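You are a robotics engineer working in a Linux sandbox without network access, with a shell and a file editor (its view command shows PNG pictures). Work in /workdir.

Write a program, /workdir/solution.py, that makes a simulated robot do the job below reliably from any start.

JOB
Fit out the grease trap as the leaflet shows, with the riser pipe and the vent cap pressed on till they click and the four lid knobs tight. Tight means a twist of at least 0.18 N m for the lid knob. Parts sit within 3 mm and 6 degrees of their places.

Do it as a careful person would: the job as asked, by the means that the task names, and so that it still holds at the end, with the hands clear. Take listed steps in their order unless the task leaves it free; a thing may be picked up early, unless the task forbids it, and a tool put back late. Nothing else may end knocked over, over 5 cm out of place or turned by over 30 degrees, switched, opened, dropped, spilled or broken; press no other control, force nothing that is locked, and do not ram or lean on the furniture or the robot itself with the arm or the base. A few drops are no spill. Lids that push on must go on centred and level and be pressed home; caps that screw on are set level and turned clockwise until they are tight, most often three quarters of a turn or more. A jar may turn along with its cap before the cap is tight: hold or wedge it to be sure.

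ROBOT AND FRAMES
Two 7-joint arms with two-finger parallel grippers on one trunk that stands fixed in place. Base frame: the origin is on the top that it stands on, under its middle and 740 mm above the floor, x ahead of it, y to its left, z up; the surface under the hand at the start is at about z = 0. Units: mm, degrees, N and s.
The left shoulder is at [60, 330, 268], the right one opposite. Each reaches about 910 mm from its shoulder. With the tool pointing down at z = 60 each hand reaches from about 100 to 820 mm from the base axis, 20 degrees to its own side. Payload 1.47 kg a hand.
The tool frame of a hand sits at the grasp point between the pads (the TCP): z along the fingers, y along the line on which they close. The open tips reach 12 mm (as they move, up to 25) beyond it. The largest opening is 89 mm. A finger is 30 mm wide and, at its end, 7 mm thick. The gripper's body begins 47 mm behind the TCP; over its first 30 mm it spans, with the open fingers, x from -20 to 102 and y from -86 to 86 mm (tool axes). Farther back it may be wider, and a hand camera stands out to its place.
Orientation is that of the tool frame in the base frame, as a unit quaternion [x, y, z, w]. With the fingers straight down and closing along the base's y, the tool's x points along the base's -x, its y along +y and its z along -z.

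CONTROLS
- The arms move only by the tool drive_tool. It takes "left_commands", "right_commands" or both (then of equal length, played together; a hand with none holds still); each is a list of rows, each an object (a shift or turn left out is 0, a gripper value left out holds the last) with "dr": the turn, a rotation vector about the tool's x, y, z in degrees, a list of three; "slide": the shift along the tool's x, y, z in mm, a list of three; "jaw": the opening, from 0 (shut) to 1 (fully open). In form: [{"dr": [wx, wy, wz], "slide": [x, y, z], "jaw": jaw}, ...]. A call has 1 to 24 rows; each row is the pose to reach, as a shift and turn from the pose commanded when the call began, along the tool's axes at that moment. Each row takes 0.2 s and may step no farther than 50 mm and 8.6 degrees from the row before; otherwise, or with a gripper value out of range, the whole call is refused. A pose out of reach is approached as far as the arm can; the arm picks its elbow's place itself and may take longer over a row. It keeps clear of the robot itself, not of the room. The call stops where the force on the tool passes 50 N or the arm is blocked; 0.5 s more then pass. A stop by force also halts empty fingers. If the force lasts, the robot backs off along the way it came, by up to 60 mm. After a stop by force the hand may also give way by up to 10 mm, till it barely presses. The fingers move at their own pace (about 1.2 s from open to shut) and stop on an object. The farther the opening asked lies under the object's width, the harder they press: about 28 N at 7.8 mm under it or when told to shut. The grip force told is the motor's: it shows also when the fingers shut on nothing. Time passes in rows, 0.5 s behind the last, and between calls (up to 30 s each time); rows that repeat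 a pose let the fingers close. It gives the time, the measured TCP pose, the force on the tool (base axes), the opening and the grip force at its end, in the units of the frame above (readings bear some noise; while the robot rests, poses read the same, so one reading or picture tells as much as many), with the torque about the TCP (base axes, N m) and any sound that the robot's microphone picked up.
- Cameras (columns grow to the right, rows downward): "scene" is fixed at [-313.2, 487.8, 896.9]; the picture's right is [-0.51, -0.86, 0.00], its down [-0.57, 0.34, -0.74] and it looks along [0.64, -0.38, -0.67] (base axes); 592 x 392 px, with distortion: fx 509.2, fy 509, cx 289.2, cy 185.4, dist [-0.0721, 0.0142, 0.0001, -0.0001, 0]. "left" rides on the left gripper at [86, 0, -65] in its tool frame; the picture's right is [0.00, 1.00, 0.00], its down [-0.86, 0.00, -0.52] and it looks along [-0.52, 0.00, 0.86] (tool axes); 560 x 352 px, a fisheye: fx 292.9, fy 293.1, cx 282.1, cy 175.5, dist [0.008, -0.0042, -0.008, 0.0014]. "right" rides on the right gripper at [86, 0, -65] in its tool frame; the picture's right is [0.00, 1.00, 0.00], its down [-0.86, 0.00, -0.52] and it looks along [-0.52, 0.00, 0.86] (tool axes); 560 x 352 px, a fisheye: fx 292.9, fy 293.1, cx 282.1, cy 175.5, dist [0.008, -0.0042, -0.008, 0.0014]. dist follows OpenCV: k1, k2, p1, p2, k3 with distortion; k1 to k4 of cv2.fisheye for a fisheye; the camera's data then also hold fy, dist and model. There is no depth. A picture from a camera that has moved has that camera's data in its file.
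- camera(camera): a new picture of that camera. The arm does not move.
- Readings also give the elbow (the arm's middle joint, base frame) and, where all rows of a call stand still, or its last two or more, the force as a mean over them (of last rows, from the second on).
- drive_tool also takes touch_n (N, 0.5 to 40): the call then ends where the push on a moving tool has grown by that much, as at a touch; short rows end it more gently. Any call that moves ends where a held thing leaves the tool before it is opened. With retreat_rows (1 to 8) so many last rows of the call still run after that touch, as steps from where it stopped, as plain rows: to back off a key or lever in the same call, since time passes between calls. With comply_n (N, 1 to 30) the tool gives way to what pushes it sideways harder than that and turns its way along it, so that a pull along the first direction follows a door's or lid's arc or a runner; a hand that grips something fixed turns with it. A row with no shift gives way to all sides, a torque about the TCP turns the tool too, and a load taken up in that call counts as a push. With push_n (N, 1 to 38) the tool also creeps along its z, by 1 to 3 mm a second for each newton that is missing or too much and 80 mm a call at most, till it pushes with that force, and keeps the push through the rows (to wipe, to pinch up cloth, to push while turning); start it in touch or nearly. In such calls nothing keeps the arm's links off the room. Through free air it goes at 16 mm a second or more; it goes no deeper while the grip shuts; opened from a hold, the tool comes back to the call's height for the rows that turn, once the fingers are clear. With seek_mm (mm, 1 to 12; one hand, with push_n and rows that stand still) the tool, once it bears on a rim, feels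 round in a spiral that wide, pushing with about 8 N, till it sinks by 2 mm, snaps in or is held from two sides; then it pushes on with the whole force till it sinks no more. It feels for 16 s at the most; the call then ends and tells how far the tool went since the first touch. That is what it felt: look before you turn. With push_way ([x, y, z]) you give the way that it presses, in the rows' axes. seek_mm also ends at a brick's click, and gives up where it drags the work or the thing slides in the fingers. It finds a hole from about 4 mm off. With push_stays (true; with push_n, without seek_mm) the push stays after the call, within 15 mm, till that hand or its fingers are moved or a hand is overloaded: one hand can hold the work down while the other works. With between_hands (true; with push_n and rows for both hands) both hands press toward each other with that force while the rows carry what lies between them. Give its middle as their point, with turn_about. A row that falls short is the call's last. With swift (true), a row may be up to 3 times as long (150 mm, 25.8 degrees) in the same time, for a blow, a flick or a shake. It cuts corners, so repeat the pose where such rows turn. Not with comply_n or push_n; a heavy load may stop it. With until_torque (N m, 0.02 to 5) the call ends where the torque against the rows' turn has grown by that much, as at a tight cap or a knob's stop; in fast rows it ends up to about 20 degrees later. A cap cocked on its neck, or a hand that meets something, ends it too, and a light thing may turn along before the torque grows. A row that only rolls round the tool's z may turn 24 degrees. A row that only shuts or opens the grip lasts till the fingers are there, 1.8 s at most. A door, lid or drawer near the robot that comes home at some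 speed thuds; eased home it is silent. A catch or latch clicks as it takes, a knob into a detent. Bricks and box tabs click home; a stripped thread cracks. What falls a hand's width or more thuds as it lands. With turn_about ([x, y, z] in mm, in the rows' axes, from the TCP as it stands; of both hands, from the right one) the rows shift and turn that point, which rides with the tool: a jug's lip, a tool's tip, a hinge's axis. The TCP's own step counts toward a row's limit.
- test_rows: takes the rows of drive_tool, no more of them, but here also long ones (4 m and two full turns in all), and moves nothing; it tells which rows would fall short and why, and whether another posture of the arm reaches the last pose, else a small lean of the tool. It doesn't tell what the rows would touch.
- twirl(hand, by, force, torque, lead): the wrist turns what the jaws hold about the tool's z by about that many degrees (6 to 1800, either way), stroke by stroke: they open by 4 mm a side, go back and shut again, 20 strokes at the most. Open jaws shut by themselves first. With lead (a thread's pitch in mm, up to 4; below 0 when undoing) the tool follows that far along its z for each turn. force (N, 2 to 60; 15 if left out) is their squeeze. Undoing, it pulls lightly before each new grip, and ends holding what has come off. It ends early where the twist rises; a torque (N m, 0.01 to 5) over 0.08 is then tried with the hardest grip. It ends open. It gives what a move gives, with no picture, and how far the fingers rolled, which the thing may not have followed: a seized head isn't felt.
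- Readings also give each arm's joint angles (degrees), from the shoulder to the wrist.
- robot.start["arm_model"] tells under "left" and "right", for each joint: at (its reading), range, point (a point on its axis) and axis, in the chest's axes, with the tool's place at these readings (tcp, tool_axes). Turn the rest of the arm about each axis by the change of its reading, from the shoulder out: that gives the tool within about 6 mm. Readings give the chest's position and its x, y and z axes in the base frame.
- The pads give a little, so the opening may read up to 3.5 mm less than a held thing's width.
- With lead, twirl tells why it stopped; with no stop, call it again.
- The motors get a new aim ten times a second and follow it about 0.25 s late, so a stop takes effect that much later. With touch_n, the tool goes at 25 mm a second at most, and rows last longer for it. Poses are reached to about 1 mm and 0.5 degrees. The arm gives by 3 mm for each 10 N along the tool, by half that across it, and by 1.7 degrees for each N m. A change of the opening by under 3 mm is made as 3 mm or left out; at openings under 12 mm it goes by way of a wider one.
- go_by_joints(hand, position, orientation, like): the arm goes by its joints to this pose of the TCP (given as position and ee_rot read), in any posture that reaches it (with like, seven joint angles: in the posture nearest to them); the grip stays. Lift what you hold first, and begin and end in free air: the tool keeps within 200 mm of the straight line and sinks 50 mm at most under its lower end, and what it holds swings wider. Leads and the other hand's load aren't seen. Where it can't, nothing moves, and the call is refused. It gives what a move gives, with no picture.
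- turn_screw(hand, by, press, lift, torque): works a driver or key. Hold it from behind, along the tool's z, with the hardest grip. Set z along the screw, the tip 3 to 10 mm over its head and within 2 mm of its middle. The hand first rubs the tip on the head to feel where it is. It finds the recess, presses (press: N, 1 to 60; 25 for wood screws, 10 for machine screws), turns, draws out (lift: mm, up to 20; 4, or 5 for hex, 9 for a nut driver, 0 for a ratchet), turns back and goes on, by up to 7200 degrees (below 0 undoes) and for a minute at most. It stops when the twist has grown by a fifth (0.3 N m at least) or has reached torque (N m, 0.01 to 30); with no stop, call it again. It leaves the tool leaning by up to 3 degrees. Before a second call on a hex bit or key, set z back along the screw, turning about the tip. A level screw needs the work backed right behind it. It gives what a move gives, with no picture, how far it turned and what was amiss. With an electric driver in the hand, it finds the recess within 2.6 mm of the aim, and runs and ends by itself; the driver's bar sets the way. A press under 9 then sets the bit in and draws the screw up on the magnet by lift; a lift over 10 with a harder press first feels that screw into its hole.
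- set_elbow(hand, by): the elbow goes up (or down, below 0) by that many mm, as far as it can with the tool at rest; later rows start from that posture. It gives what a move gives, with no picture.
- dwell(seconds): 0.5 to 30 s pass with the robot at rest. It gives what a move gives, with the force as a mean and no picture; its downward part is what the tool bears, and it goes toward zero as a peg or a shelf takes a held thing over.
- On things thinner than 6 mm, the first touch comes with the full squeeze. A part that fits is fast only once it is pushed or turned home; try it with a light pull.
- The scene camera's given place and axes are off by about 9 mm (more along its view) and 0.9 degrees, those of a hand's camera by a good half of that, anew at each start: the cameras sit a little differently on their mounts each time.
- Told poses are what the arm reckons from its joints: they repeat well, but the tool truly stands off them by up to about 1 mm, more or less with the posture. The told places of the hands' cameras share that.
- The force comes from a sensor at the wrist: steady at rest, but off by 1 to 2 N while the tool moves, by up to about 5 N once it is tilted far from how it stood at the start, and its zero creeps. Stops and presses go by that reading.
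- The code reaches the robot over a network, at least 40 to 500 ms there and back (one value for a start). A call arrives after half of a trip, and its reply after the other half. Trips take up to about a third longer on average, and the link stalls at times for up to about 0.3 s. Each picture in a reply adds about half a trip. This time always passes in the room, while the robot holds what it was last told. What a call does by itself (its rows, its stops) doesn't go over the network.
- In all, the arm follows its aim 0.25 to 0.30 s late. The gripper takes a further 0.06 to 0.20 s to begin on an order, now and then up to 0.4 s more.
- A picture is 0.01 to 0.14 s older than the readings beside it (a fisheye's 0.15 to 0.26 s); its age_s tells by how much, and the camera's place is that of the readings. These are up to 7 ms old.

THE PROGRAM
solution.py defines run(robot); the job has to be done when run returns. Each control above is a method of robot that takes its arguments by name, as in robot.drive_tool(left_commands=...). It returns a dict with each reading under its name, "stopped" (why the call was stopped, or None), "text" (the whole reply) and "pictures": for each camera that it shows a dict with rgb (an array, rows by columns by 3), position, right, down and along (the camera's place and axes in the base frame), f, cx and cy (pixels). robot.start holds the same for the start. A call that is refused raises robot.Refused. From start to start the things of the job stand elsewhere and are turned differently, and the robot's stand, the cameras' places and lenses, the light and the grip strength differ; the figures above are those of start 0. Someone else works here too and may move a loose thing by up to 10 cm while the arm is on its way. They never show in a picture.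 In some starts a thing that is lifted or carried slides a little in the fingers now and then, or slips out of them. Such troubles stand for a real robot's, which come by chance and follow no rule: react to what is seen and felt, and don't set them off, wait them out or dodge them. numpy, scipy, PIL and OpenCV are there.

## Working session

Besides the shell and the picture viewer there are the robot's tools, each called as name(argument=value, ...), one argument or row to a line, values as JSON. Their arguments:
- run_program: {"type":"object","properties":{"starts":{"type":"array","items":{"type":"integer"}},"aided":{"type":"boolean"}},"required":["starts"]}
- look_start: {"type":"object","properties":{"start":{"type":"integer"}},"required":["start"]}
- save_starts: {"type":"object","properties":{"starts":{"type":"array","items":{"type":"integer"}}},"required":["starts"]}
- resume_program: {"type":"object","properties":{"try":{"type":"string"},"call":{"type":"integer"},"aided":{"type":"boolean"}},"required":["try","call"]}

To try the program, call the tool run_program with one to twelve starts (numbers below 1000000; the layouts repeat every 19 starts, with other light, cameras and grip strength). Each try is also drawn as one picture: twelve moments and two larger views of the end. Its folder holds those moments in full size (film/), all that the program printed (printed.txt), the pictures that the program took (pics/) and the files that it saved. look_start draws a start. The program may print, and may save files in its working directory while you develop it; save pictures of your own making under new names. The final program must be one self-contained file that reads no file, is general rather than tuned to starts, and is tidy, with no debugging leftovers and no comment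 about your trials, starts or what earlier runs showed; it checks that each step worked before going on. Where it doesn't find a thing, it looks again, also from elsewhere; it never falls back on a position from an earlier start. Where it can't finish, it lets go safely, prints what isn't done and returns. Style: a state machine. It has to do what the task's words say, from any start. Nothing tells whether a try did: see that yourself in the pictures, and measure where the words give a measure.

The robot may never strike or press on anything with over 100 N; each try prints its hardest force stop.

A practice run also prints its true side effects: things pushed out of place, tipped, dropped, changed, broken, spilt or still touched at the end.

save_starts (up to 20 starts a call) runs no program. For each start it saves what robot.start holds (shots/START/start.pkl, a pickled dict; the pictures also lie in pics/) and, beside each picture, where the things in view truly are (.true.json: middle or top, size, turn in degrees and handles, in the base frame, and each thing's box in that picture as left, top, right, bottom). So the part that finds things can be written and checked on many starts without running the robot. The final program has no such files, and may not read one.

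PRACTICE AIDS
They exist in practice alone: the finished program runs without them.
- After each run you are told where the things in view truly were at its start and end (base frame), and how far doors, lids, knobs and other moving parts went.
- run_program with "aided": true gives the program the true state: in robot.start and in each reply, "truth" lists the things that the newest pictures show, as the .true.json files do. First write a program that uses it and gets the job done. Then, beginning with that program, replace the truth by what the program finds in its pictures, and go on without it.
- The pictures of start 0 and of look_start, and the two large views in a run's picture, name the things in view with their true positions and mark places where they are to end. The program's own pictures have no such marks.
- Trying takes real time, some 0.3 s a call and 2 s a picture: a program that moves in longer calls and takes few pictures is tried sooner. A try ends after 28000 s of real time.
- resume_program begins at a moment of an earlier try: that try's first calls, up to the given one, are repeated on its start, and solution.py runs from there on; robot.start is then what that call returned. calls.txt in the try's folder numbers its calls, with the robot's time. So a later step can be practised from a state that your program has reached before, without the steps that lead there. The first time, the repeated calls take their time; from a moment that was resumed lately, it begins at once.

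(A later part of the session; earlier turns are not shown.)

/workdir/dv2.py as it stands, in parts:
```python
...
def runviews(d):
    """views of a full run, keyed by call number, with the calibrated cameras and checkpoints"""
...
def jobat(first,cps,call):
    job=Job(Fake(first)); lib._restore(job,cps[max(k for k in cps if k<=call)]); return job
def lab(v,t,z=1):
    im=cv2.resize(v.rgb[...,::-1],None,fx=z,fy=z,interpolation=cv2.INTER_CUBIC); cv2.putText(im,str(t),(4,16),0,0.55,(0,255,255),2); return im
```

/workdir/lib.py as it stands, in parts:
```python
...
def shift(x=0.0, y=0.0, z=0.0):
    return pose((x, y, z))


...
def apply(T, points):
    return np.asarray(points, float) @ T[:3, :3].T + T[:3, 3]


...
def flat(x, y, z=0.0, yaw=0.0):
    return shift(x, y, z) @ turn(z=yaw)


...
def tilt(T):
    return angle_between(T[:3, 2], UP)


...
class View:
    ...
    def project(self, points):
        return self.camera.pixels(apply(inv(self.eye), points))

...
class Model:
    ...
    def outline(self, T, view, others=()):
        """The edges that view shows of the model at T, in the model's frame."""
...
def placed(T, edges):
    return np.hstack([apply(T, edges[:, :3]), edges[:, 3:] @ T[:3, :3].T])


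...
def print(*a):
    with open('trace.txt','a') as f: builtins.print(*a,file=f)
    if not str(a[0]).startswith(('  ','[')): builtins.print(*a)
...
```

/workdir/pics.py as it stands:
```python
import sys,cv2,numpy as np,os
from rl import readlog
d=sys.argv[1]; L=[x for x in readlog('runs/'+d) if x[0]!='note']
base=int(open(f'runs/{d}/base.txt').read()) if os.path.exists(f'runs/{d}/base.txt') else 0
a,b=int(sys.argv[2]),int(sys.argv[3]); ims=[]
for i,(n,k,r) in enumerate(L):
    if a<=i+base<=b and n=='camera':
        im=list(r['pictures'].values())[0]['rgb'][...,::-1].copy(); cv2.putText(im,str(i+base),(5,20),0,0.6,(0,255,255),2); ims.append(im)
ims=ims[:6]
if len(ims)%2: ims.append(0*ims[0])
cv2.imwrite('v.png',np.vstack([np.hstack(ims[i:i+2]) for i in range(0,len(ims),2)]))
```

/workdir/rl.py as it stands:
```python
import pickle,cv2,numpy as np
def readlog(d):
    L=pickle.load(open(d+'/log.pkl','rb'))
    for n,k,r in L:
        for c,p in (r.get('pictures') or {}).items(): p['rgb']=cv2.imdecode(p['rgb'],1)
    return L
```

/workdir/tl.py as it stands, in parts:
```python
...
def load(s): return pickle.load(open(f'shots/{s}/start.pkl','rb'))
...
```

View /workdir/v.png

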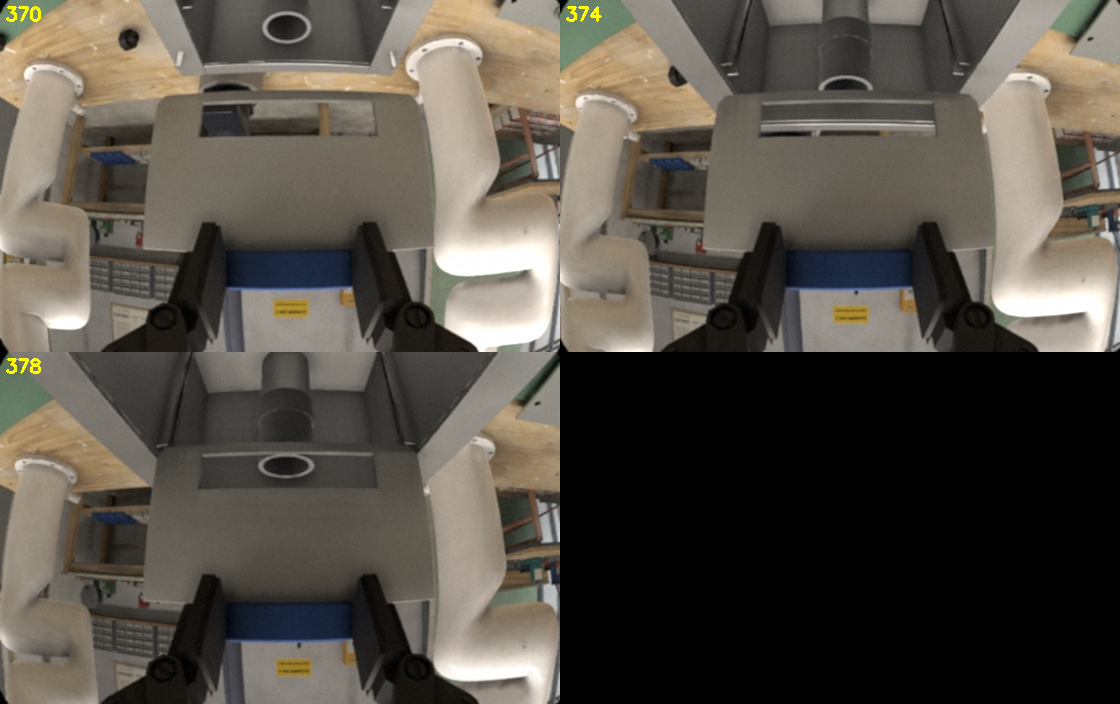

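```bash
cd /workdir && cat dv2.py dbg.py mklib.sh; cat src/e_fit.py
```

```text
from dv import *
import lib
def runviews(d):
    """views of a full run, keyed by call number, with the calibrated cameras and checkpoints"""
    L=readlog(d); first=pickle.load(open(d+'/first.pkl','rb')); cams={h:Camera(first['pictures'][h]) for h in HANDS}
    cps={k:pickle.loads(v) for k,v in pickle.load(open(d+'/cps.pkl','rb')).items()}
    for h,v in zip(HANDS,cps[max(cps)]['hands']): cams[h].mount,cams[h].gains=v['mount'],v['gains']
    V={}; i=int(open(d+'/base.txt').read()) if os.path.exists(d+'/base.txt') else 0; R={}
    for n,k,r in L:
        if n not in('start','note'): i+=1
        R[i]=(n,k,r)
        if 'left_position' in r: last=r
        if n=='camera' and k['camera'] in HANDS:
            h=k['camera']; v=View(cams[h],r['pictures'][h]['rgb'],tool_of(last,h),last[h+'_opening']); v.hand=h; v.truth=r.get('truth'); V[i]=v
    return V,cps,R,first
class Fake:
    Refused=ZeroDivisionError
    def __init__(s,start): s.start=start
def jobat(first,cps,call):
    job=Job(Fake(first)); lib._restore(job,cps[max(k for k in cps if k<=call)]); return job
def lab(v,t,z=1):
    im=cv2.resize(v.rgb[...,::-1],None,fx=z,fy=z,interpolation=cv2.INTER_CUBIC); cv2.putText(im,str(t),(4,16),0,0.55,(0,255,255),2); return im
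from sim0 import *
s=int(sys.argv[1]); sc,hands,P=make(s)
for th in sc.named('knob')+sc.named('cap'):
    r=np.linalg.norm(th.centre[:2]-(60,330))
    if r>160: continue
    print(th.name,th.centre.round(),'r',r.round(),'tilt',tilt(th.pose))
    for g in th.part.grips:
        if abs(g.lean)>(60 if tilt(th.pose)<10 else 200): continue
        for h in hands:
            obs=P.obstacles(h,[th]); out=[]
            for k in range(24):
                tool=levelled(th,th.pose)@turn(z=15*k)@g.tool
                wrist = apply(tool, (0, 0, -246)) - h.arm.shoulder
                if tool[2,2]>0.1 or abs(tool[2,1])>0.3: out.append(' '); continue
                if np.linalg.norm(wrist)>730: out.append('f'); continue
                if P.gap(tool,(g.width+9,g.width),obs)<2.5: out.append('g'); continue
                qs=h.arm.postures(tool)
                if not qs: out.append('k'); continue
                above=raised(tool,140); st=min(P.posture(h,q,[above],obs)[1] for q in qs[:3])
                out.append('x' if st==np.inf else str(min(9,int(st))))
            if ''.join(out).strip(): print('  lean %4d cost %.1f %s'%(g.lean,g.cost,h.name[0]),''.join(out))
cd /workdir; cat src/[a-y]_*.py devlog.py devrun.py > lib.$$.tmp && mv lib.$$.tmp lib.py


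# ---------------------------------------------------------------------------
# Fitting a model's edges to pictures
# ---------------------------------------------------------------------------

@dataclass
class Model:
    """A thing in its own frame: origin in the middle of its foot, z up."""
    name: str
    solids: list
    edges: np.ndarray
    barrels: list = field(default_factory=list)     # cylinders whose flanks count as edges
    marks: list = field(default_factory=list)       # pairs of points and a colour that tell its ends apart
    painted: int = None                             # how many of the solids bear its colour, if not all

    @cached_property
    def skin(self):
        return skin(self.solids, 12)

    @cached_property
    def middle(self):
        return (self.skin.min(axis=0) + self.skin.max(axis=0)) / 2

    @cached_property
    def radius(self):
        return np.linalg.norm(self.skin - self.middle, axis=1).max()

    @cached_property
    def paint(self):
        """Points just under its coloured surface."""
        points = skin(self.solids[:self.painted], 6 if self.painted else 12)
        return points + 0.15 * ((points.min(axis=0) + points.max(axis=0)) / 2 - points)

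    def outline(self, T, view, others=()):
        """The edges that view shows of the model at T, in the model's frame."""
        eye = apply(inv(T), view.eye[:3, 3])
        edges = np.vstack([self.edges] + [flanks(barrel, eye) for barrel in self.barrels])
        seen = view.sees(apply(T, edges[:, :3]), others)
        for solid in self.solids:
            seen[seen] = ~solid.hides(edges[seen, :3], eye, -0.45)
        return edges[seen]


def placed(T, edges):
    return np.hstack([apply(T, edges[:, :3]), edges[:, 3:] @ T[:3, :3].T])


# How far a fit may move a pose: shifts in mm, then turns in degrees.
SLIDE = np.array([20, 20, 0, 0, 0, 0])
PLANAR = np.array([20, 20, 0, 0, 0, 20])
FREE = np.array([20, 20, 10, 5, 5, 20])
TUMBLING = np.array([20, 20, 20, 15, 15, 20])


def fit_pose(model, T, views, freedom, reaches=(6, 4, 2.5, 2), others=(), axes=np.eye(3)):
    """Moves the model from T onto the edges in the views.

    Gives the pose and its support, the share of its visible edges that the pictures bear out."""
    free = np.asarray(freedom) > 0
    stiffness = np.diag(1 / np.asarray(freedom, float)[free] ** 2)
    tones = [view.tones for view in views]
    total, support = np.zeros(6), 0.0
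    for reach in reaches:
        centre = apply(T, model.middle)
        rows, misses, strengths = [], [], []
        for view, tone in zip(views, tones):
            edges = placed(T, model.outline(T, view, others))
            if len(edges) < 8:
                continue
            found, normal, strength = search_edges(view, tone, edges, reach)
            pixels = view.project(edges[:, :3])
            slope = np.stack([np.sum((view.project(edges[:, :3] + step) - pixels) * normal, axis=1)
                              for step in np.eye(3)], axis=1)
            rows.append(np.hstack([slope @ axes, np.radians(np.cross(edges[:, :3] - centre, slope)) @ axes]))
            misses.append(np.sum((found - pixels) * normal, axis=1))
            strengths.append(strength)
        if not rows:
            return T, 0.0
        J, miss, strength = np.vstack(rows)[:, free], np.concatenate(misses), np.concatenate(strengths)
        step = np.zeros(free.sum())
        for scale in np.geomspace(reach, reach / 3, 5):
            weight = strength / (1 + ((miss - J @ step) / scale) ** 2) ** 2
            step = np.linalg.solve((J.T * weight) @ J + stiffness, (J.T * weight) @ miss - stiffness @ total[free])
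        support = float(np.mean(strength * np.exp(-((miss - J @ step) / 1.2) ** 2)))
        six = np.zeros(6)
        six[free] = step
        total += six
        frame = pose(centre, axes)
        T = frame @ twist(six) @ inv(frame) @ T
    return T, support
```

```bash
cd /workdir && cat src/d_view.py
```

```text
# ---------------------------------------------------------------------------
# Hand cameras and their pictures
# ---------------------------------------------------------------------------

WOOD = np.array([1.125, 1.0, 0.845])         # the table's colour under white light


class Camera:
    """A fisheye on a gripper; its mount and colour balance are refined by calibrate()."""

    def __init__(self, picture):
        self.focal = np.array([picture["f"], picture["fy"]])
        self.centre = np.array([picture["cx"], picture["cy"]])
        self.series = np.r_[np.asarray(picture["dist"])[::-1], 1.0]
        self.size = np.array(picture["rgb"].shape[1::-1])
        self.mount = NOMINAL_MOUNT
        self.gains = np.ones(3)

    def pixels(self, points):
        radius = np.hypot(points[..., 0], points[..., 1]) + 1e-9
        angle = np.arctan2(radius, points[..., 2])
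        bent = angle * np.polyval(self.series, np.minimum(angle, 1.3) ** 2)
        return self.centre + self.focal * points[..., :2] * (bent / radius)[..., None]

    def rays(self, pixels):
        xy = (pixels - self.centre) / self.focal
        angle = bent = np.linalg.norm(xy, axis=-1, keepdims=True) + 1e-9
        for _ in range(4):
            angle = bent / np.polyval(self.series, angle ** 2)
        return np.concatenate([xy * np.sin(angle) / bent, np.cos(angle)], axis=-1)

    def covers(self, pixels, border=3):
        inside = np.all((pixels > border) & (pixels < self.size - 1 - border), axis=-1)
        return inside & (np.linalg.norm((pixels - self.centre) / self.focal, axis=-1) < 1.02)


def sample(image, pixels):
    shape = pixels.shape[:-1]
    grid = pixels.reshape(-1, shape[-1], 2).astype(np.float32)
    values = cv2.remap(image, grid, None, cv2.INTER_LINEAR, borderMode=cv2.BORDER_REPLICATE)
    return values.reshape(shape + image.shape[2:])


class View:
    """One picture, with the tool pose and opening it was taken at."""

    def __init__(self, camera, rgb, tool, opening, load=()):
        self.camera, self.rgb, self.tool, self.opening = camera, rgb, tool, opening
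        self.gripper = moved(fingers(opening) + PALM[:1] + list(load), tool)

    @property
    def eye(self):
        return self.tool @ self.camera.mount

    def project(self, points):
        return self.camera.pixels(apply(inv(self.eye), points))

    def on_plane(self, pixels, z):
        eye = self.eye
        way = self.camera.rays(np.asarray(pixels, float)) @ eye[:3, :3].T
        return eye[:3, 3] + way * (z - eye[2, 3]) / way[..., 2:]

    def sees(self, points, solids=(), grow=1.5):
        """Which points are in the picture and hidden neither by the gripper nor by the solids."""
        seen = self.camera.covers(self.project(points))
        for solid in [*self.gripper, *solids]:
            seen[seen] = ~solid.hides(points[seen], self.eye[:3, 3], grow)
        return seen

    def clear_pixels(self, solids=(), grow=2.5):
        """A mask of the pixels that show neither the gripper nor the solids."""
        grid = np.stack(np.meshgrid(*(np.arange(1, n, 3) for n in self.camera.size)), axis=-1).astype(float)
        eye = self.eye
        far = eye[:3, 3] + 1500 * self.camera.rays(grid) @ eye[:3, :3].T
        clear = self.camera.covers(grid)
        for solid in [*self.gripper, *solids]:
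            clear[clear] = ~solid.hides(far[clear], eye[:3, 3], grow)
        return cv2.resize(clear.astype(np.float32), tuple(self.camera.size))

    @cached_property
    def tones(self):
        """The picture in logarithms of balanced colour."""
        smooth = cv2.GaussianBlur(self.rgb.astype(np.float32), (0, 0), 0.7)
        return np.log(smooth * self.camera.gains.astype(np.float32) + 12)

    def share(self, colour):
        """How far each pixel has the named colour, from 0 to 1."""
        level = self.tones[..., 1]
        red, yellow = self.tones[..., 0] - level, level - self.tones[..., 2]
        plain = ramp(red, -0.15, -0.08) * ramp(yellow, -0.25, -0.15)
        return {
            "red": lambda: ramp(red, 0.35, 0.6) * ramp(yellow, 0.35, 0.2),
            "orange": lambda: ramp(red, 0.4, 0.55) * ramp(yellow, 0.25, 0.4),
            "yellow": lambda: ramp(yellow, 0.45, 0.65) * ramp(red, 0.55, 0.4),
            "green": lambda: ramp(red, -0.08, -0.15) * ramp(yellow, -0.08, 0),
            "blue": lambda: ramp(yellow, -0.15, -0.3),
            "wood": lambda: ramp(red + yellow, 0.1, 0.17) * ramp(red, 0.4, 0.3) * ramp(yellow, 0.6, 0.45),
            "paper": lambda: ramp(red + yellow, 0.22, 0.14) * plain,
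            "grey": lambda: ramp(red + yellow, 0.16, 0.08) * plain,
            "dark": lambda: ramp(cv2.blur(level, (41, 41)) - level, 0.15, 0.5),
            "black": lambda: plain * ramp(yellow, 0.6, 0.4) * np.maximum(
                ramp(np.percentile(level[::4, ::4], 70) - level, 0.25, 0.8), 0.8 * ramp(red + yellow, 0.16, 0.08)),
        }[colour]().astype(np.float32)


def plane_grid(z, step, x=(-80, 720), y=(-960, 960)):
    X, Y = np.meshgrid(np.arange(*x, step), np.arange(*y, step), indexing="ij")
    return np.stack([X, Y, np.full(X.shape, z)], axis=-1).astype(float)


def search_edges(view, tones, edges, reach):
    """Looks across each predicted edge for the nearest strong one.

    Gives the pixels found, the normals, and a strength from 0 to 1."""
    pixels = view.project(edges[:, :3])
    along = unit(view.project(edges[:, :3] + 0.5 * edges[:, 3:]) - pixels)
    normal = along[:, ::-1] * (-1, 1)
    offsets = np.arange(-reach - 1.5, reach + 1.51, 0.5)
    across = pixels[:, None] + offsets[:, None] * normal[:, None]
    profile = sum(sample(tones, across + side * along[:, None]) for side in (-1.2, 0, 1.2)) / 3
    change = profile[:, 4:] - profile[:, :-4]
    grey = change.mean(axis=-1)
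    slope = np.sqrt(grey ** 2 + 1.5 * ((change - grey[..., None]) ** 2).sum(axis=-1))
    peak = (slope[:, 1:-1] >= slope[:, :-2]) & (slope[:, 1:-1] > slope[:, 2:])
    strength = slope[:, 1:-1] ** 2 / (slope[:, 1:-1] ** 2 + 0.12 ** 2)
    best = np.argmax(peak * strength * np.exp(-(offsets[3:-3] / reach) ** 2), axis=1)
    rows = np.arange(len(edges))
    a, b, c = (slope[rows, best + k] for k in range(3))
    offset = offsets[3:-3][best] + 0.25 * np.clip((a - c) / np.minimum(a - 2 * b + c, -1e-6), -1, 1)
    return pixels + offset[:, None] * normal, normal, (peak * strength)[rows, best]


# ---------------------------------------------------------------------------
# Calibration of a hand camera against the table's grain and its own fingers
# ---------------------------------------------------------------------------

def balance_colours(camera, views):
    """Wood is the most common warm colour around the robot; it serves as the colour reference."""
    grid = plane_grid(0, 12, (0, 640), (-450, 450)).reshape(-1, 3)
    colours = np.vstack([sample(v.rgb, v.project(grid[v.sees(grid)])[None])[0] for v in views]).astype(float)
    colours = colours[(colours.max(axis=1) < 250) & (colours.min(axis=1) > 50)]
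    warmth = colours[:, 0] / colours[:, 2]
    low, high = np.percentile(warmth, (60, 88))
    wood = colours[(warmth >= low) & (warmth <= high)]
    camera.gains = WOOD / np.median(wood / wood[:, 1:2], axis=0)


def is_wood(tones):
    red, blue = tones[..., 0] - tones[..., 1], tones[..., 1] - tones[..., 2]
    return (red > -0.03) & (red < 0.27) & (blue > -0.02) & (blue < 0.47)


def match_grain(views, reach, step=1.5, half=10):
    """Spots on the table that two views both show, as rows (view, view, pixel, pixel)."""
    grid = plane_grid(0, step)
    maps = []
    for view in views:
        pixels = view.project(grid)
        tones = sample(view.tones, pixels)
        steep = unit(view.eye[:3, 3] - grid)[..., 2] > 0.55
        usable = (sample(view.clear_pixels(), pixels) > 0.99) & steep & is_wood(cv2.blur(tones, (5, 5)))
        usable = cv2.erode(usable.astype(np.uint8), np.ones((2 * half + 1,) * 2))
        edge = half + reach + 1
        usable[:edge] = usable[-edge:] = usable[:, :edge] = usable[:, -edge:] = 0
        grain = tones[..., 1] + tones[..., 2]
        maps.append((cv2.GaussianBlur(grain, (0, 0), 0.8) - cv2.GaussianBlur(grain, (0, 0), 4), usable))
    matches = []
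    for i, j in itertools.combinations(range(len(views)), 2):
        spots = cv2.goodFeaturesToTrack(maps[i][0], 50, 0.02, 14, mask=maps[i][1] & maps[j][1], blockSize=7)
        for col, row in [] if spots is None else spots[:, 0].astype(int):
            patch, field_ = (maps[k][0][row - n:row + n + 1, col - n:col + n + 1] for k, n in ((i, half), (j, half + reach)))
            score = cv2.matchTemplate(field_, patch, cv2.TM_CCOEFF_NORMED)
            r, c = np.unravel_index(score.argmax(), score.shape)
            if score[r, c] < 0.75 or min(r, c) == 0 or max(r, c) == 2 * reach:
                continue
            n = score[r - 1:r + 2, c - 1:c + 2].astype(float)
            mixed = (n[2, 2] + n[0, 0] - n[0, 2] - n[2, 0]) / 4
            curve = np.array([[n[2, 1] + n[0, 1] - 2 * n[1, 1], mixed], [mixed, n[1, 2] + n[1, 0] - 2 * n[1, 1]]])
            if np.linalg.eigvalsh(curve)[1] < -0.02:
                move = np.array([r, c]) - reach - np.linalg.solve(curve, [n[2, 1] - n[0, 1], n[1, 2] - n[1, 0]]) / 2
                spot = grid[row, col]
                matches.append([i, j, *views[i].project(spot), *views[j].project(spot + [*move * step, 0])])
    return np.array(matches).reshape(-1, 6)


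def finger_outline(opening):
    """The straight outlines of the open fingers as the camera sees them."""
    edges = []
    for s in (-1, 1):
        pad = s * opening / 2 + 0.6
        edges += [line((16, pad + 3 * s, 9.05), (16, pad + 6 * s, 9.05), 0.4),
                  line((10, pad, 10.3), (-10, pad, 10.3), 1.5),
                  line((-14.25, pad, 6), (-14.25, pad, -10), 1.5),
                  line((16, pad + 6.4 * s, 8), (16, pad + 6.4 * s, 0), 1.0)]
    return np.vstack(edges)


def calibrate(camera, views):
    """Refines the camera's mount; gives the median mismatch on the table in mm."""
    balance_colours(camera, views)
    tools = np.array([view.tool for view in views])
    blend = View(camera, np.percentile([view.rgb for view in views], 75, axis=0), np.eye(4), views[0].opening)
    edges = finger_outline(np.mean([view.opening for view in views]))
    six = np.zeros(6)
    for reach, finger_reach in ((13, 0), (4, 7), (0, 3)):
        if reach:
            matches = match_grain(views, reach)
            pairs = [(matches[:, k].astype(int), camera.rays(matches[:, 2 + 2 * k:4 + 2 * k])) for k in (0, 1)]
        found, normal, strength = search_edges(blend, blend.tones, edges, max(finger_reach, 1))

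        def misfit(six):
            mount = NOMINAL_MOUNT @ twist(six)
            spots = []
            for index, rays in pairs:
                eyes = (tools @ mount)[index]
                way = (eyes[:, :3, :3] @ rays[..., None])[..., 0]
                spots.append(eyes[:, :2, 3] - way[:, :2] * eyes[:, 2:3, 3] / way[:, 2:])
            off = np.sum((camera.pixels(apply(inv(mount), edges[:, :3])) - found) * normal, axis=1)
            return np.r_[(spots[0] - spots[1]).ravel(), off * strength * bool(finger_reach), six / [60, 60, 60, 6, 6, 6]]

        weights = np.r_[np.full(2 * len(matches), min(1, 100 / max(len(matches), 1))), np.ones(len(edges) + 6)]
        fit = least_squares(misfit, six, f_scale=0.7,
                            loss=lambda z: weights * np.array([np.log1p(z), 1 / (1 + z), -1 / (1 + z) ** 2]))
        six = fit.x
        camera.mount = NOMINAL_MOUNT @ twist(six)
    return np.median(np.abs(fit.fun[:2 * len(matches)])) if len(matches) > 40 else np.inf
```

```bash
cd /workdir && cat dv.py | head -60; ./mklib.sh; cat > t37.py <<'E'
from dv2 import *
V,cps,R,first=runviews('runs/028_start69')
out=[]
for c,ck in((374,366),(452,445),(493,485)):
    job=jobat(first,cps,ck); v=V[c]; h=[h for h in job.hands if h.load][0]; m=h.load.model
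    t=[t for t in v.truth if t['name']=='outlet baffle'][0]; print(t)
    T0=v.tool@h.load_pose; print('prior centre',apply(T0,m.middle),tilt(T0))
    im=lab(v,c,2)
    Tt=flat(*t['centre'],t['yaw'])@shift(z=-49)
    for T,col in((Tt,(0,255,0)),):
        for p in v.project(placed(T,m.outline(T,v))[:,:3]): cv2.circle(im,tuple(int(x) for x in (p*2+0.5)),1,col,-1)
    out.append(im[100:640,240:940])
cv2.imwrite('v.png',np.hstack(out[:1]+out[2:]))
E
python3 t37.py
```

```text
import os; os.system('sh /workdir/mklib.sh')
from lib import *
from rl import readlog
import builtins,lib; print=lib.print=builtins.print
import pickle,time,sys
np.set_printoptions(suppress=True,precision=2,linewidth=170)
def tool_of(r,h): return pose(r[h+'_position'],Rotation.from_quat(r[h+'_ee_rot']).as_matrix())
def dataset(d,cal=True):
    L=readlog(d); cams={h:Camera(L[0][2]['pictures'][h]) for h in HANDS}; V=[]; note={}; truth=None
    for n,k,r in L:
        if 'left_position' in r: last=r
        if n=='note':
            note=k
            if k['tag']=='truth': truth=k['things']
        if n=='camera' and k['camera'] in HANDS:
            h=k['camera']; v=View(cams[h],r['pictures'][h]['rgb'],tool_of(last,h),last[h+'_opening']); v.hand=h; v.note=note; v.tag=note.get('tag'); v.truth=r.get('truth'); V.append(v)
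    if cal:
        f=d+'/cal.pkl'
        if not os.path.exists(f):
            for h in HANDS: calibrate(cams[h],[v for v in V if v.hand==h and v.tag=='survey'])
            pickle.dump({h:(c.mount,c.gains) for h,c in cams.items()},open(f,'wb'))
        for h,(m,g) in pickle.load(open(f,'rb')).items(): cams[h].mount,cams[h].gains=m,g
    return V,cams,truth,L
def six(T): return np.r_[T[:3,3],rotvec(T)]
DS=[f'runs/007_start{s}' for s in [0,1,3,4,5,6,7,10,13,17]]
def rect(v,T,ra,rb,res,grid=20,gain=1):
    # plane z=0 of T
    A,B=np.meshgrid(np.arange(ra[0],ra[1],res*np.sign(ra[1]-ra[0])),np.arange(rb[0],rb[1],res*np.sign(rb[1]-rb[0])))
    uv=v.project(apply(T,np.stack([A,B,0*A],-1))).astype(np.float32)
    im=cv2.remap(v.rgb,uv,None,cv2.INTER_CUBIC)[...,::-1].copy()
    im=(255*(im/255.)**(1/gain)).astype(np.uint8); ov=im.copy()
    for x in range(-1000,1000,grid):
        i=np.argmin(abs(A[0]-x))
        if abs(A[0,i]-x)<res: cv2.line(ov,(i,0),(i,9999),(255,255,0),1); cv2.putText(im,str(x),(i+1,10),0,0.33,(0,0,255),1)
        i=np.argmin(abs(B[:,0]-x))
        if abs(B[i,0]-x)<res: cv2.line(ov,(0,i),(9999,i),(255,255,0),1); cv2.putText(im,str(x),(0,i-1),0,0.33,(0,0,255),1)
    return cv2.addWeighted(im,0.8,ov,0.2,0)
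def grid(ims,c,name='v.png'):
    h=max(i.shape[0] for i in ims); w=max(i.shape[1] for i in ims)
    ims=[np.pad(i,((0,h-i.shape[0]),(0,w-i.shape[1]),(0,0))) for i in ims]
    while len(ims)%c: ims.append(ims[0]*0)
    cv2.imwrite('/workdir/'+name,np.vstack([np.hstack(ims[k:k+c]) for k in range(0,len(ims),c)]))
def draw(v,items,zoom=3,size=None,centre=None,gain=1.0):
    P=[v.project(apply(T,m.outline(T,v)[:,:3])) for m,T in items]
    A=np.vstack(P) if P else np.zeros((0,2))
    if centre is None: centre=(A.min(0)+A.max(0))/2 if len(A) else np.array([280,176])
    if size is None: size=(np.ptp(A,axis=0)+16) if len(A) else (100,100)
    size=np.array(size,float)*np.ones(2); o=np.array(centre)-size/2
    im=cv2.warpAffine(v.rgb[...,::-1],np.array([[zoom,0,-o[0]*zoom],[0,zoom,-o[1]*zoom]]),tuple((size*zoom).astype(int)),flags=cv2.INTER_CUBIC)
    im=(255*(im/255.)**(1/gain)).astype(np.uint8)
    for k,p in enumerate(P):
        for x,y in (p-o)*zoom: cv2.circle(im,(int(x*16),int(y*16)),12,[(255,0,255),(0,255,0),(255,255,0)][k%3],-1,cv2.LINE_AA,4)
    return im
def fitdims(make,p,T,views,freedom,reaches=(4,3,2,2,1.5),sig=3.0):
    # make(params)->Model ; joint fit of dims and pose (world-frame twist about T origin)
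    names=list(p); x=np.r_[[p[n] for n in names],np.zeros(6)].astype(float); x0=x.copy(); n=len(names)
    P=lambda x: pose(T[:3,3])@twist(x[n:])@pose(rotation=T[:3,:3])
    def alledges(x,v):
        m=make(**dict(zip(names,x))); eye=apply(inv(P(x)),v.eye[:3,3])
        return placed(P(x),np.vstack([m.edges]+[flanks(b,eye,1e9) if 0 else np.vstack([flanks(b,eye,b.half[2]*2/8.01)]) for b in m.barrels])),m
{'name': 'outlet baffle', 'centre': [263.0, -92.0, 181.0], 'size': [12.0, 142.0, 98.0], 'yaw': -1.0, 'tilt': 0, 'foot_top_z': [131.0, 230.0]}
prior centre [263.33 -92.23 179.66] 0.0403215464368233
{'name': 'outlet baffle', 'centre': [260.0, -92.0, 181.0], 'size': [12.0, 142.0, 98.0], 'yaw': -3.0, 'tilt': 1, 'foot_top_z': [132.0, 230.0]}
prior centre [260.05 -91.38 179.13] 0.08285482053797072
{'name': 'outlet baffle', 'centre': [260.0, -91.0, 179.0], 'size': [12.0, 142.0, 98.0], 'yaw': -1.0, 'tilt': 2, 'foot_top_z': [128.0, 230.0]}
prior centre [260.71 -91.13 178.34] 1.69265693904627bash: ./mklib.sh: Permission denied
```

View /workdir/v.png

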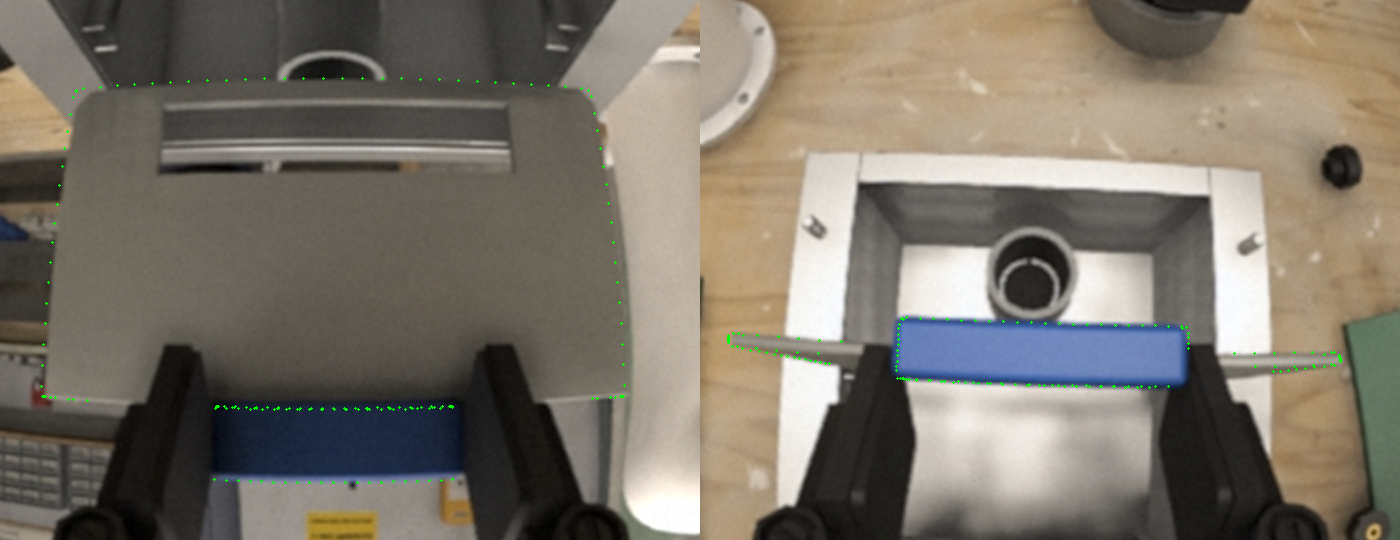

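```bash
cd /workdir && sed -n 284,402p runs/028_start69/trace.txt | sed 's/array//g; s/ true t/ T/; s/  */ /g' | cut -c1-200 | head -50; cat q1.py; cat sim2.py
```

```text
DONE outlet baffle [([260.0, -92.0, 60.0], -1.0, 0)] setbacks 9 plans 7
[509 t1013 cpu175] LOCATE basket
 515 inspect basket [(0.5, 0.6), (0.35, 0.6)] at [419.3 213.7 58.5] t0.0 err [-0.7 -0.3 -0.5] T0 dyaw -0.7
[515 t1024 cpu177] PLAN basket
 plan basket left lean 0 w 12 cost 3.2 (1.5 1.6) op 31 23 seat+0 [396. -94. 13.] tilt 0
[515 t1024 cpu177] PICK basket
 520 refit basket (0.65, 0.96, 1.0) at [418.9 213.3 58.5] t0.0 err [-1.1 -0.7 -0.5] T0 dyaw -0.3
 523 gripped left 11.6 
[525 t1046 cpu177] INSERT basket
DROPPED basket share 0.44 [436. 15. 299.]
Setback in INSERT: dropped on purpose
[529 t1052 cpu178] RECOVER basket
Setback in RECOVER: the basket slipped out of the fingers
[529 t1052 cpu178] RECOVER basket
[529 t1052 cpu178] LOCATE basket
 539 inspect basket [(0.17, 0.29), (0.0, 0.06), (0.0, 0.1), (0.0, 0.1), (0.36, 0.52)] at [356. 167. 44.] t99.9 err [ 0. -1. -0.] T100 dyaw -0.1
 539 refit cap (0.05, 0.0, 1.6) at [300.7 262.2 17.2] t0.0 err [ 35.7 -28.8 -0.8] T0
 539 inspect cap [(0.55, 0.72), (0.0, 0.07)] at [265.7 290.7 17.2] t0.0 err [ 0.7 -0.3 -0.8] T0
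 539 refit knob (0.11, 0.04, 3.2) at [346.9 76. 10. ] t0.0 err [-12.1 -25. -1. ] T10
 539 inspect knob [(0.37, 0.69), (0.1, 0.28), (0.0, 0.11)] at [359.4 102.1 10. ] t0.0 err [ 0.4 1.1 -1. ] T10
 539 refit knob (0.34, 0.37, 0.8) at [205.1 308.1 18. ] t0.0 err [ -7.9 -17.9 0. ] T0
 539 inspect knob [(0.2, 0.58), (0.01, 0.82)] at [205.9 332. 18. ] t180.0 err [-7.1 6. 0. ] T0
 545 inspect basket [(0.08, 0.14), (0.37, 0.64)] at [356.1 167.1 44. ] t99.9 err [ 0.1 -0.9 -0. ] T100 dyaw 0.0
[545 t1082 cpu188] PLAN basket
 plan basket left lean 90 w 8 cost 23.6 (3.2 10.4) op 27 19 spot [592. 408. 0.] tilt 0
[545 t1082 cpu188] PICK basket
 550 refit basket (0.67, 0.95, 1.1) at [355.1 167.5 44. ] t99.9 err [-0.9 -0.5 -0. ] T100 dyaw -0.0
Setback in PICK: the hand met something above the basket
[554 t1102 cpu188] RECOVER basket
[554 t1102 cpu188] LOCATE basket
 560 inspect basket [(0.08, 0.15), (0.37, 0.64)] at [356.2 166.1 44. ] t99.9 err [ 0.2 -0.9 -0. ] T101 dyaw 0.2
[560 t1109 cpu191] PLAN basket
 plan basket left lean 90 w 8 cost 24.0 (4.2 9.9) op 27 19 spot [592. 408. 0.] tilt 0
[560 t1109 cpu191] PICK basket
 564 refit basket (0.65, 0.94, 1.1) at [356.4 166.9 44. ] t99.9 err [ 0.4 -0.1 -0. ] T101 dyaw 0.0
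Setback in PICK: the hand met something above the basket
[568 t1125 cpu191] RECOVER basket
[568 t1125 cpu191] LOCATE basket
 574 inspect basket [(0.08, 0.15), (0.37, 0.64)] at [356.6 166. 44. ] t99.9 err [ 0.6 -1. -0. ] T100 dyaw 0.1
[574 t1132 cpu194] PLAN basket
 plan basket right lean 90 w 8 cost 23.4 (3.0 10.0) op 27 19 spot [ 592. -660. 0.] tilt 0
[574 t1132 cpu194] PICK basket
 583 refit basket (0.71, 0.95, 0.8) at [356.3 166.6 44. ] t99.9 err [ 0.3 -0.4 -0. ] T100 dyaw 0.2
Setback in PICK: the hand met something above the basket
[587 t1161 cpu194] RECOVER basket
[587 t1161 cpu194] LOCATE basket
 593 inspect basket [(0.09, 0.17), (0.39, 0.68)] at [354.4 164.9 44. ] t99.9 err [-0.6 -0.1 -0. ] T100 dyaw 0.4
[593 t1168 cpu197] PLAN basket
 plan basket right lean 90 w 8 cost 23.4 (2.9 10.4) op 27 19 spot [ 592. -660. 0.] tilt 0
[593 t1168 cpu197] PICK basket
import pickle,sys,numpy as np
L=pickle.load(open(f'runs/{sys.argv[1]}/log.pkl','rb')); a,b=int(sys.argv[2]),int(sys.argv[3])
import os
base=int(open(f'runs/{sys.argv[1]}/base.txt').read()) if os.path.exists(f'runs/{sys.argv[1]}/base.txt') else 0
L=[x for x in L if x[0]!='note']
for i,(n,k,r) in enumerate(L):
    i+=base
    if a<=i<=b:
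        h=k.get('hand') or k.get('camera') or ('left' if 'left_commands' in k else 'right')
        kk={x:v for x,v in k.items() if x not in('left_commands','right_commands','like','orientation','position','hand','push_way')}
        rows=k.get(h+'_commands')
        if rows: kk['rows']=(len(rows),{x:np.round(v,1).tolist() for x,v in rows[-1].items()})
        if 'position' in k: kk['to']=np.round(k['position']).tolist()
        if 'refused' in r: print(i,n,h,kk,'REFUSED',r['refused'][:260]); continue
        extra=[l for l in r['text'].split('\n') if not l.startswith(('left_','right_','chest','time_s'))]
        print(i,n,h,kk,'t',r.get('time_s'),r.get(h+'_position'),np.round(r.get(h+'_joint angles',0)).tolist(),'F',r.get(h+'_ft_force'),'op',r.get(h+'_opening'),' | '.join(extra)[:230])
print([ (i+base,r['heard']) for i,(n,k,r) in enumerate(L) if r.get('heard')])
from sim1 import *
from dv2 import jobat
def real(d,name,state='PLAN'):
    d='runs/'+d; first=pickle.load(open(d+'/first.pkl','rb')); cps={k:pickle.loads(v) for k,v in pickle.load(open(d+'/cps.pkl','rb')).items()}
    k=[k for k,c in sorted(cps.items()) if c['thing'] is not None and c['things'][c['thing']]['model']==name and c['state'] in('PLAN','PICK')][0]
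    job=jobat(first,cps,k); job.planner.refused.clear()
    for h in job.hands: h.joints=REST; h.parked=True
    return job.scene,job.hands,job.planner
if __name__=='__main__':
  name=sys.argv[1].replace('_',' '); kind=sys.argv[2]
  for s in map(int,sys.argv[3:]):
    rng=np.random.default_rng(s)
    for k in range(2):
        sc,hands,P=real('023_start%d'%s,name); th=sc.named(name)[0]; home=th.centre
        for _ in range(999):
            p=home+rng.random()*(sc.tank.centre-home)+rng.normal(0,50,3); 
            rest=th.part.rests[-1][0] if kind=='flat' else turn(y=rng.choice([20,30,45,60]))
            T=flat(p[0],p[1],sc.ground(p),rng.uniform(0,360))@rest
            if kind!='flat': T=raised(T,sc.ground(p)-apply(T,th.model.skin)[:,2].min())
            if clearance(apply(T,th.model.skin),sc.solids([th]))>0 and clearance(apply(T,th.model.skin),sc.boards)>-1: break
        g=plane_grid(0,CELL)[sc.table]
        th.pose=T; print(s,(g[:,1].min()-sc.tank.pose[1,3]).round(),(g[:,1].max()-sc.tank.pose[1,3]).round(),th.centre.round(),'yaw %d t%d'%(bearing(T),tilt(T)),' | '.join(play(sc,hands,P,th)))
```

```bash
cd /workdir && python3 q1.py 028_start69 546 554 | cut -c1-420; python3 pics.py 028_start69 540 600; cat sim1.py sim0.py
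```

```text
546 go_by_joints left {'to': [370.0, 214.0, 231.0]} t 1088.5 [370.6, 213.9, 231.0] [14.0, -27.0, 0.0, 142.0, 11.0, 66.0, -8.0] F [0.1, 0.2, 0.9] op 88.7 
547 drive_tool left {'rows': (1, {'jaw': 0.3})} t 1090.5 [370.6, 213.9, 230.9] [14.0, -27.0, 0.0, 142.0, 11.0, 66.0, -7.0] F [0.1, 0.1, 1.0] op 27.2 left joints allow a turn about the tool's z of: [240.0, -240.0]
548 drive_tool left {'touch_n': 6.0, 'rows': (6, {'slide': [-0.1, -17.6, 101.4], 'dr': [0.0, 0.0, 0.0]})} t 1095.2 [370.5, 214.2, 128.2] [15.0, -18.0, 0.0, 153.0, 14.0, 46.0, -12.0] F [0.2, 0.0, 1.2] op 27.2 left joints allow a turn about the tool's z of: [220.0, -220.0]
549 dwell right {'seconds': 0.5} t 1096.2 [57.5, -836.7, 438.3] [-145.0, 13.0, 53.0, 75.0, 12.0, 95.0, -2.0] F [-0.3, -0.4, 0.6] op 25.3 
550 camera left {'camera': 'left'} t None None 0 F None op None taken
551 drive_tool left {'rows': (1, {'slide': [-1.0, -0.1, -0.0], 'dr': [-0.0, -0.0, 0.0]})} t 1097.2 [369.6, 214.5, 128.0] [15.0, -18.0, 0.0, 153.0, 14.0, 46.0, -12.0] F [0.0, 0.0, 1.1] op 27.2 left joints allow a turn about the tool's z of: [220.0, -220.0]
552 drive_tool left {'touch_n': 4.0, 'rows': (8, {'slide': [-0.1, -12.7, 73.0], 'dr': [0.0, -0.0, -0.0]})} t 1099.8 [369.6, 214.6, 86.1] [16.0, -11.0, -0.0, 156.0, 17.0, 37.0, -14.0] F [0.2, 0.0, 1.3] op 27.2 left joints allow a turn about the tool's z of: [170.0, -200.0] | stopped in row 6 (left hand): the force on the tool changed by as much as was asked; the commanded pose now lies on the row's line, as far along 
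553 drive_tool left {'rows': (4, {'slide': [0.0, 5.1, -29.6], 'dr': [0.0, 0.0, 0.0]})} t 1101.2 [369.3, 214.4, 116.1] [15.0, -16.0, 0.0, 154.0, 14.0, 43.0, -12.0] F [0.1, 0.0, 0.9] op 27.2 left joints allow a turn about the tool's z of: [220.0, -220.0]
554 drive_tool left {'rows': (4, {'slide': [0.1, 19.7, -112.9], 'dr': [0.0, 0.0, 0.0]})} t 1102.5 [369.0, 214.2, 230.9] [14.0, -28.0, 0.0, 143.0, 11.0, 66.0, -8.0] F [0.4, 0.0, 0.8] op 27.2 left joints allow a turn about the tool's z of: [240.0, -240.0]
[(119, 'snap'), (150, 'thud')]
from sim0 import *
def play(sc,hands,P,th0,maxn=7):
    out=[]
    for k in range(maxn):
        t0=time.time(); p=P.next_transfer(th0); th=th0
        if not p:
            th=P.in_the_way(th0,P.next_transfer); p=th and P.aside(th,th0); out.append('CLEAR %s'%(th and th.name))
        if not p: return out+['NO PLAN %.0fs'%(time.time()-t0)]
        t1=time.time()
        for a in hands: a.parked=a is not p.hand; a.joints=REST
        p.hand.load,p.hand.load_pose,p.hand.joints,p.hand.opening=th,inv(p.grip.tool),p.pick.posture,p.grip.width
        r=next(P.routes(p.hand,p.place.posture),None)
        if r:
            qs=np.vstack([np.linspace(a,b,12) for a,b in zip([p.pick.posture,*r],r)]); top=(p.hand.arm.forward(qs)[0]@p.hand.load_pose)[:,2,3].max()
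        p.hand.load=None; p.hand.opening=FULL_OPENING
        out.append('%s l%d w%d c%.0f %s top%s %.0f+%.0fs'%(p.hand.name[0],p.grip.lean,p.grip.width,p.cost,'seat+%d'%p.release if p.seat is not None else '%s t%d'%(p.goal[:2,3].round(),tilt(p.goal)),'%d/%d'%(top,len(r)) if r else 'NOROUTE',t1-t0,time.time()-t1))
        th.pose=p.goal
        if p.seat is not None: break
    return out
if __name__=='__main__':
  for s in map(int,sys.argv[1:]):
    for flip in (0,1):
        sc,hands,P=make(s,flip); th=sc.named('riser')[0]
        if th.pose is not None: print(s,flip,th.centre[:2].round(),' | '.join(play(sc,hands,P,th)))
from dv import *
import functools; print=functools.partial(print,flush=True)
import json,glob
class FakeRobot:
    def __init__(s,n): s.start=pickle.load(open(f'shots/{n}/start.pkl','rb'))
def truth_of(s):
    th={}
    for f in glob.glob(f'shots/{s}/pics/*.true.json'):
        for t in json.load(open(f))['things']: th[(t['name'],tuple(t['centre']))]=t
    return list(th.values())
def true_pose(t,flip=False):
    n=NM[t['name']]; m=MODELS[n]; C=np.array(t['centre'],float)
    if n=='leaflet': return flat(*C[:2],0,t['yaw']+90)@shift(x=-96.5)
    if t['tilt']>30: return pose(C)@turn(z=t['yaw']+180*flip)@turn(y=90)@pose(-m.middle)
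    return flat(*C[:2],t['foot_top_z'][0],t['yaw'])
def make(s,flip=False):
    r=FakeRobot(s); hands=[Hand(r,h) for h in HANDS]; sc=Scene(); sc.clutter=[]; tr=truth_of(s)
    for t in tr:
        n=NM.get(t['name'])
        if n:
            th=[x for x in sc.named(n) if x.pose is None]
            if th: th[0].pose=true_pose(t,flip)
        elif 'board' in t['name'] and 'size' in t: sc.boards.append(box(t['size'][0]/2,t['size'][1]/2,(0,8)).moved(flat(*t['centre'][:2],0,t['yaw'])))
    for th in sc.things:
        if 'baffle' in th.name: sc.racks.append(box(9.5,54,(0,25)).moved(th.pose))
    g=plane_grid(0,CELL); y0=sc.tank.pose[1,3]
    sc.table=(g[...,0]>-60)&(g[...,0]<718)&(g[...,1]>min(-420,y0-600))&(g[...,1]<max(420,y0+520)); sc.bare=sc.table.copy()
    for b in sc.boards: sc.bare&=b.distance(g+UP)>0
    for h in hands: h.joints=REST; h.parked=True
    return sc,hands,Planner(sc,hands)
def desc(p): return '%s lean%d cost %.1f(%.1f,%.1f) op%d'%(p.hand.name[0],p.grip.lean,p.cost,p.pick.cost,p.place.cost,p.pick.opening)+('' if p.seat is not None else ' ->spot %s t%d'%(p.goal[:2,3].round(),tilt(p.goal)))
if __name__=='__main__':
  for s in map(int,sys.argv[1:]):
    for flip in (0,1):
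        sc,hands,P=make(s,flip); print('START',s,flip,[t.name for t in sc.things if t.pose is None])
        for n in ['riser','inlet baffle','outlet baffle','basket','lid','knob','cap'][:1 if flip else 9]:
            for th in sc.named(n):
                if th.pose is None: continue
                for k in range(4):
                    t0=time.time(); h,vs=P.vantages(th,hands,2); t1=time.time(); p=P.next_transfer(th)
                    (not p or p.cost>11 or len(vs)<2 or k>1 or (k and n!='riser')) and print('  ',n,'vant',h.name[0],len(vs),'%.1fs'%(t1-t0),desc(p) if p else 'NO PLAN !!!!!','%.1fs'%(time.time()-t1))
                    if not p: break
                    for a in hands: a.parked=a is not p.hand; a.joints=REST
                    for q,load in ((p.pick.posture,None),(p.place.posture,th)):
                        p.hand.load,p.hand.load_pose=load,inv(p.grip.tool); q0=p.hand.joints; r=next(P.routes(p.hand,q),None); p.hand.joints=q
                        if r is None: print('      route None',q0.round(),q.round())
                    p.hand.load=None
                    th.pose=p.goal
                    if p.seat is not None:
                        th.seat=p.seat; sc.put(sc.tank,sc.tank.pose)
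                        if n=='lid': sc.close_tank()
                        if n in('knob','cap','riser'):
                            h,r=P.from_above(th,(0,0,{'knob':7,'cap':18.5,'riser':52}[n]),{'knob':(44,27),'cap':(0,0),'riser':(25,25)}[n]); h or print('NO SCREW',n)
                        break
```

View /workdir/v.png

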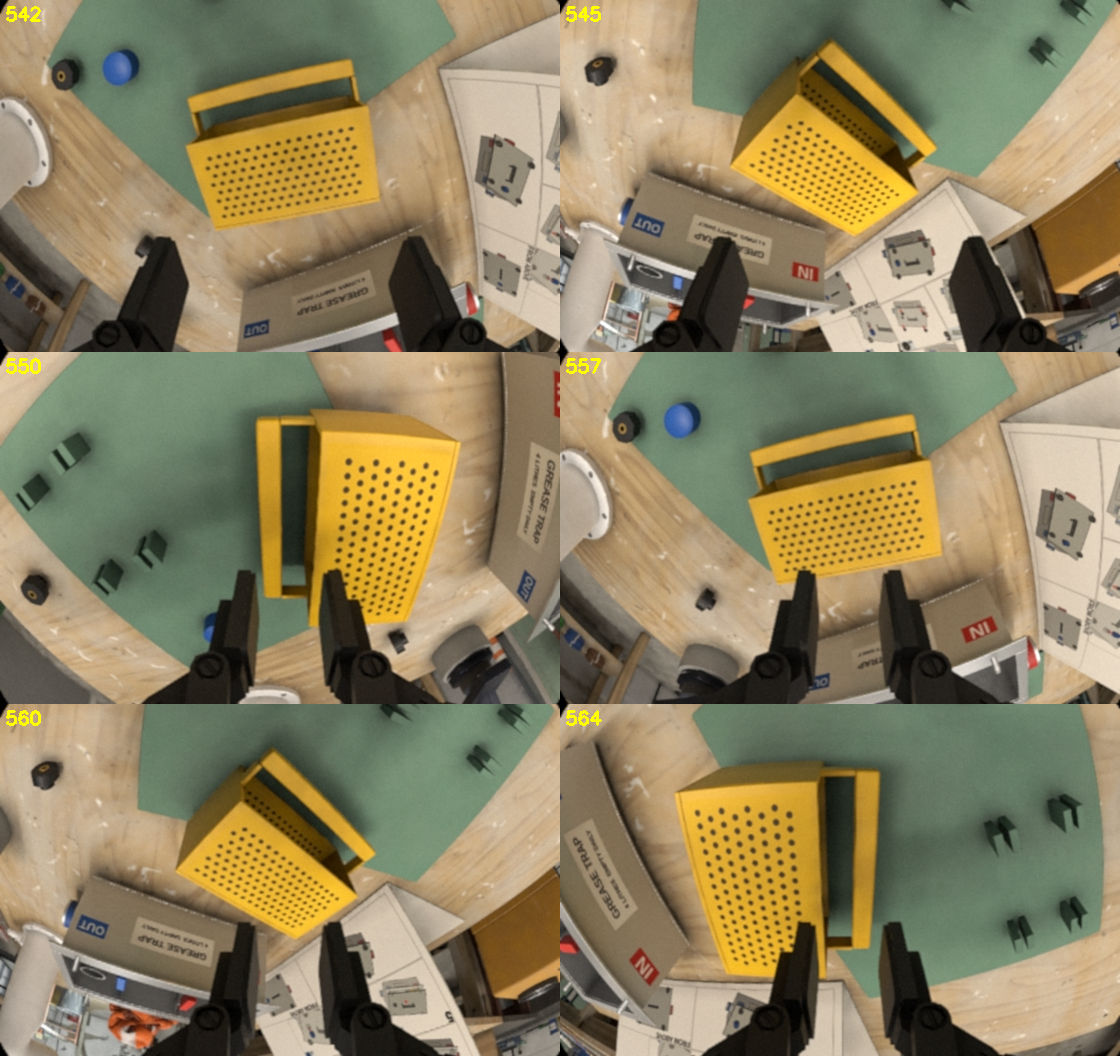

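```bash
cd /workdir && python3 - <<'E'
import pickle,numpy as np
for d in ['028_start69','028_start80','028_start58']:
    L=[x for x in pickle.load(open(f'runs/{d}/log.pkl','rb')) if x[0]!='note']
    for i,(n,k,r) in enumerate(L):
        s=r.get('stopped')
        if s and 'changed by as much' not in s: print(d,i,n,s[:200])
E
grep -n -B3 -A6 "no longer" runs/028_start58/trace.txt | sed 's/array//g; s/ true t/ T/; s/  */ /g' | cut -c1-200; cat ed.py
```

```text
028_start69 120 drive_tool stopped in row 5 (right hand): the held thing left the tool; the commanded pose is now the measured one
028_start69 657 drive_tool stopped in row 4 (left hand): the force on the tool passed its limit at 50 N (the readings are from after the stop); the commanded pose is now the measured one
34- plan riser left lean 15 w 37 cost 10.4 (5.1 2.3) op 56 48 seat+0 [335. 150. 60.] tilt 0
35-[86 t202 cpu52] PICK riser
36- 91 refit riser (0.71, 0.29, 0.7) at [136.5 528.5 26. ] t0.0 err [0.5 0.5 0. ] T0
37:Setback in PICK: the riser is no longer where it was
38-[91 t217 cpu52] RECOVER riser
39-[92 t220 cpu52] LOCATE riser
40- 98 inspect riser [(0.39, 0.61), (0.07, 0.15), (0.23, 0.61)] at [135.6 528. 26. ] t0.0 err [-0.4 0. 0. ] T0
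41- 98 way riser (0.0, (4.0)) at [135.6 528. 26. ] t0.0 err [-0.4 0. 0. ] T0
42-[98 t229 cpu54] PLAN riser
43- plan riser left lean 15 w 37 cost 10.0 (4.7 2.3) op 56 48 seat+0 [335. 150. 60.] tilt 0
def edit(p,*pairs):
    p='/workdir/'+p; s=open(p).read()
    for a,b in pairs:
        assert s.count(a)==1,(p,a,s.count(a))
        s=s.replace(a,b)
    open(p,'w').write(s)
```

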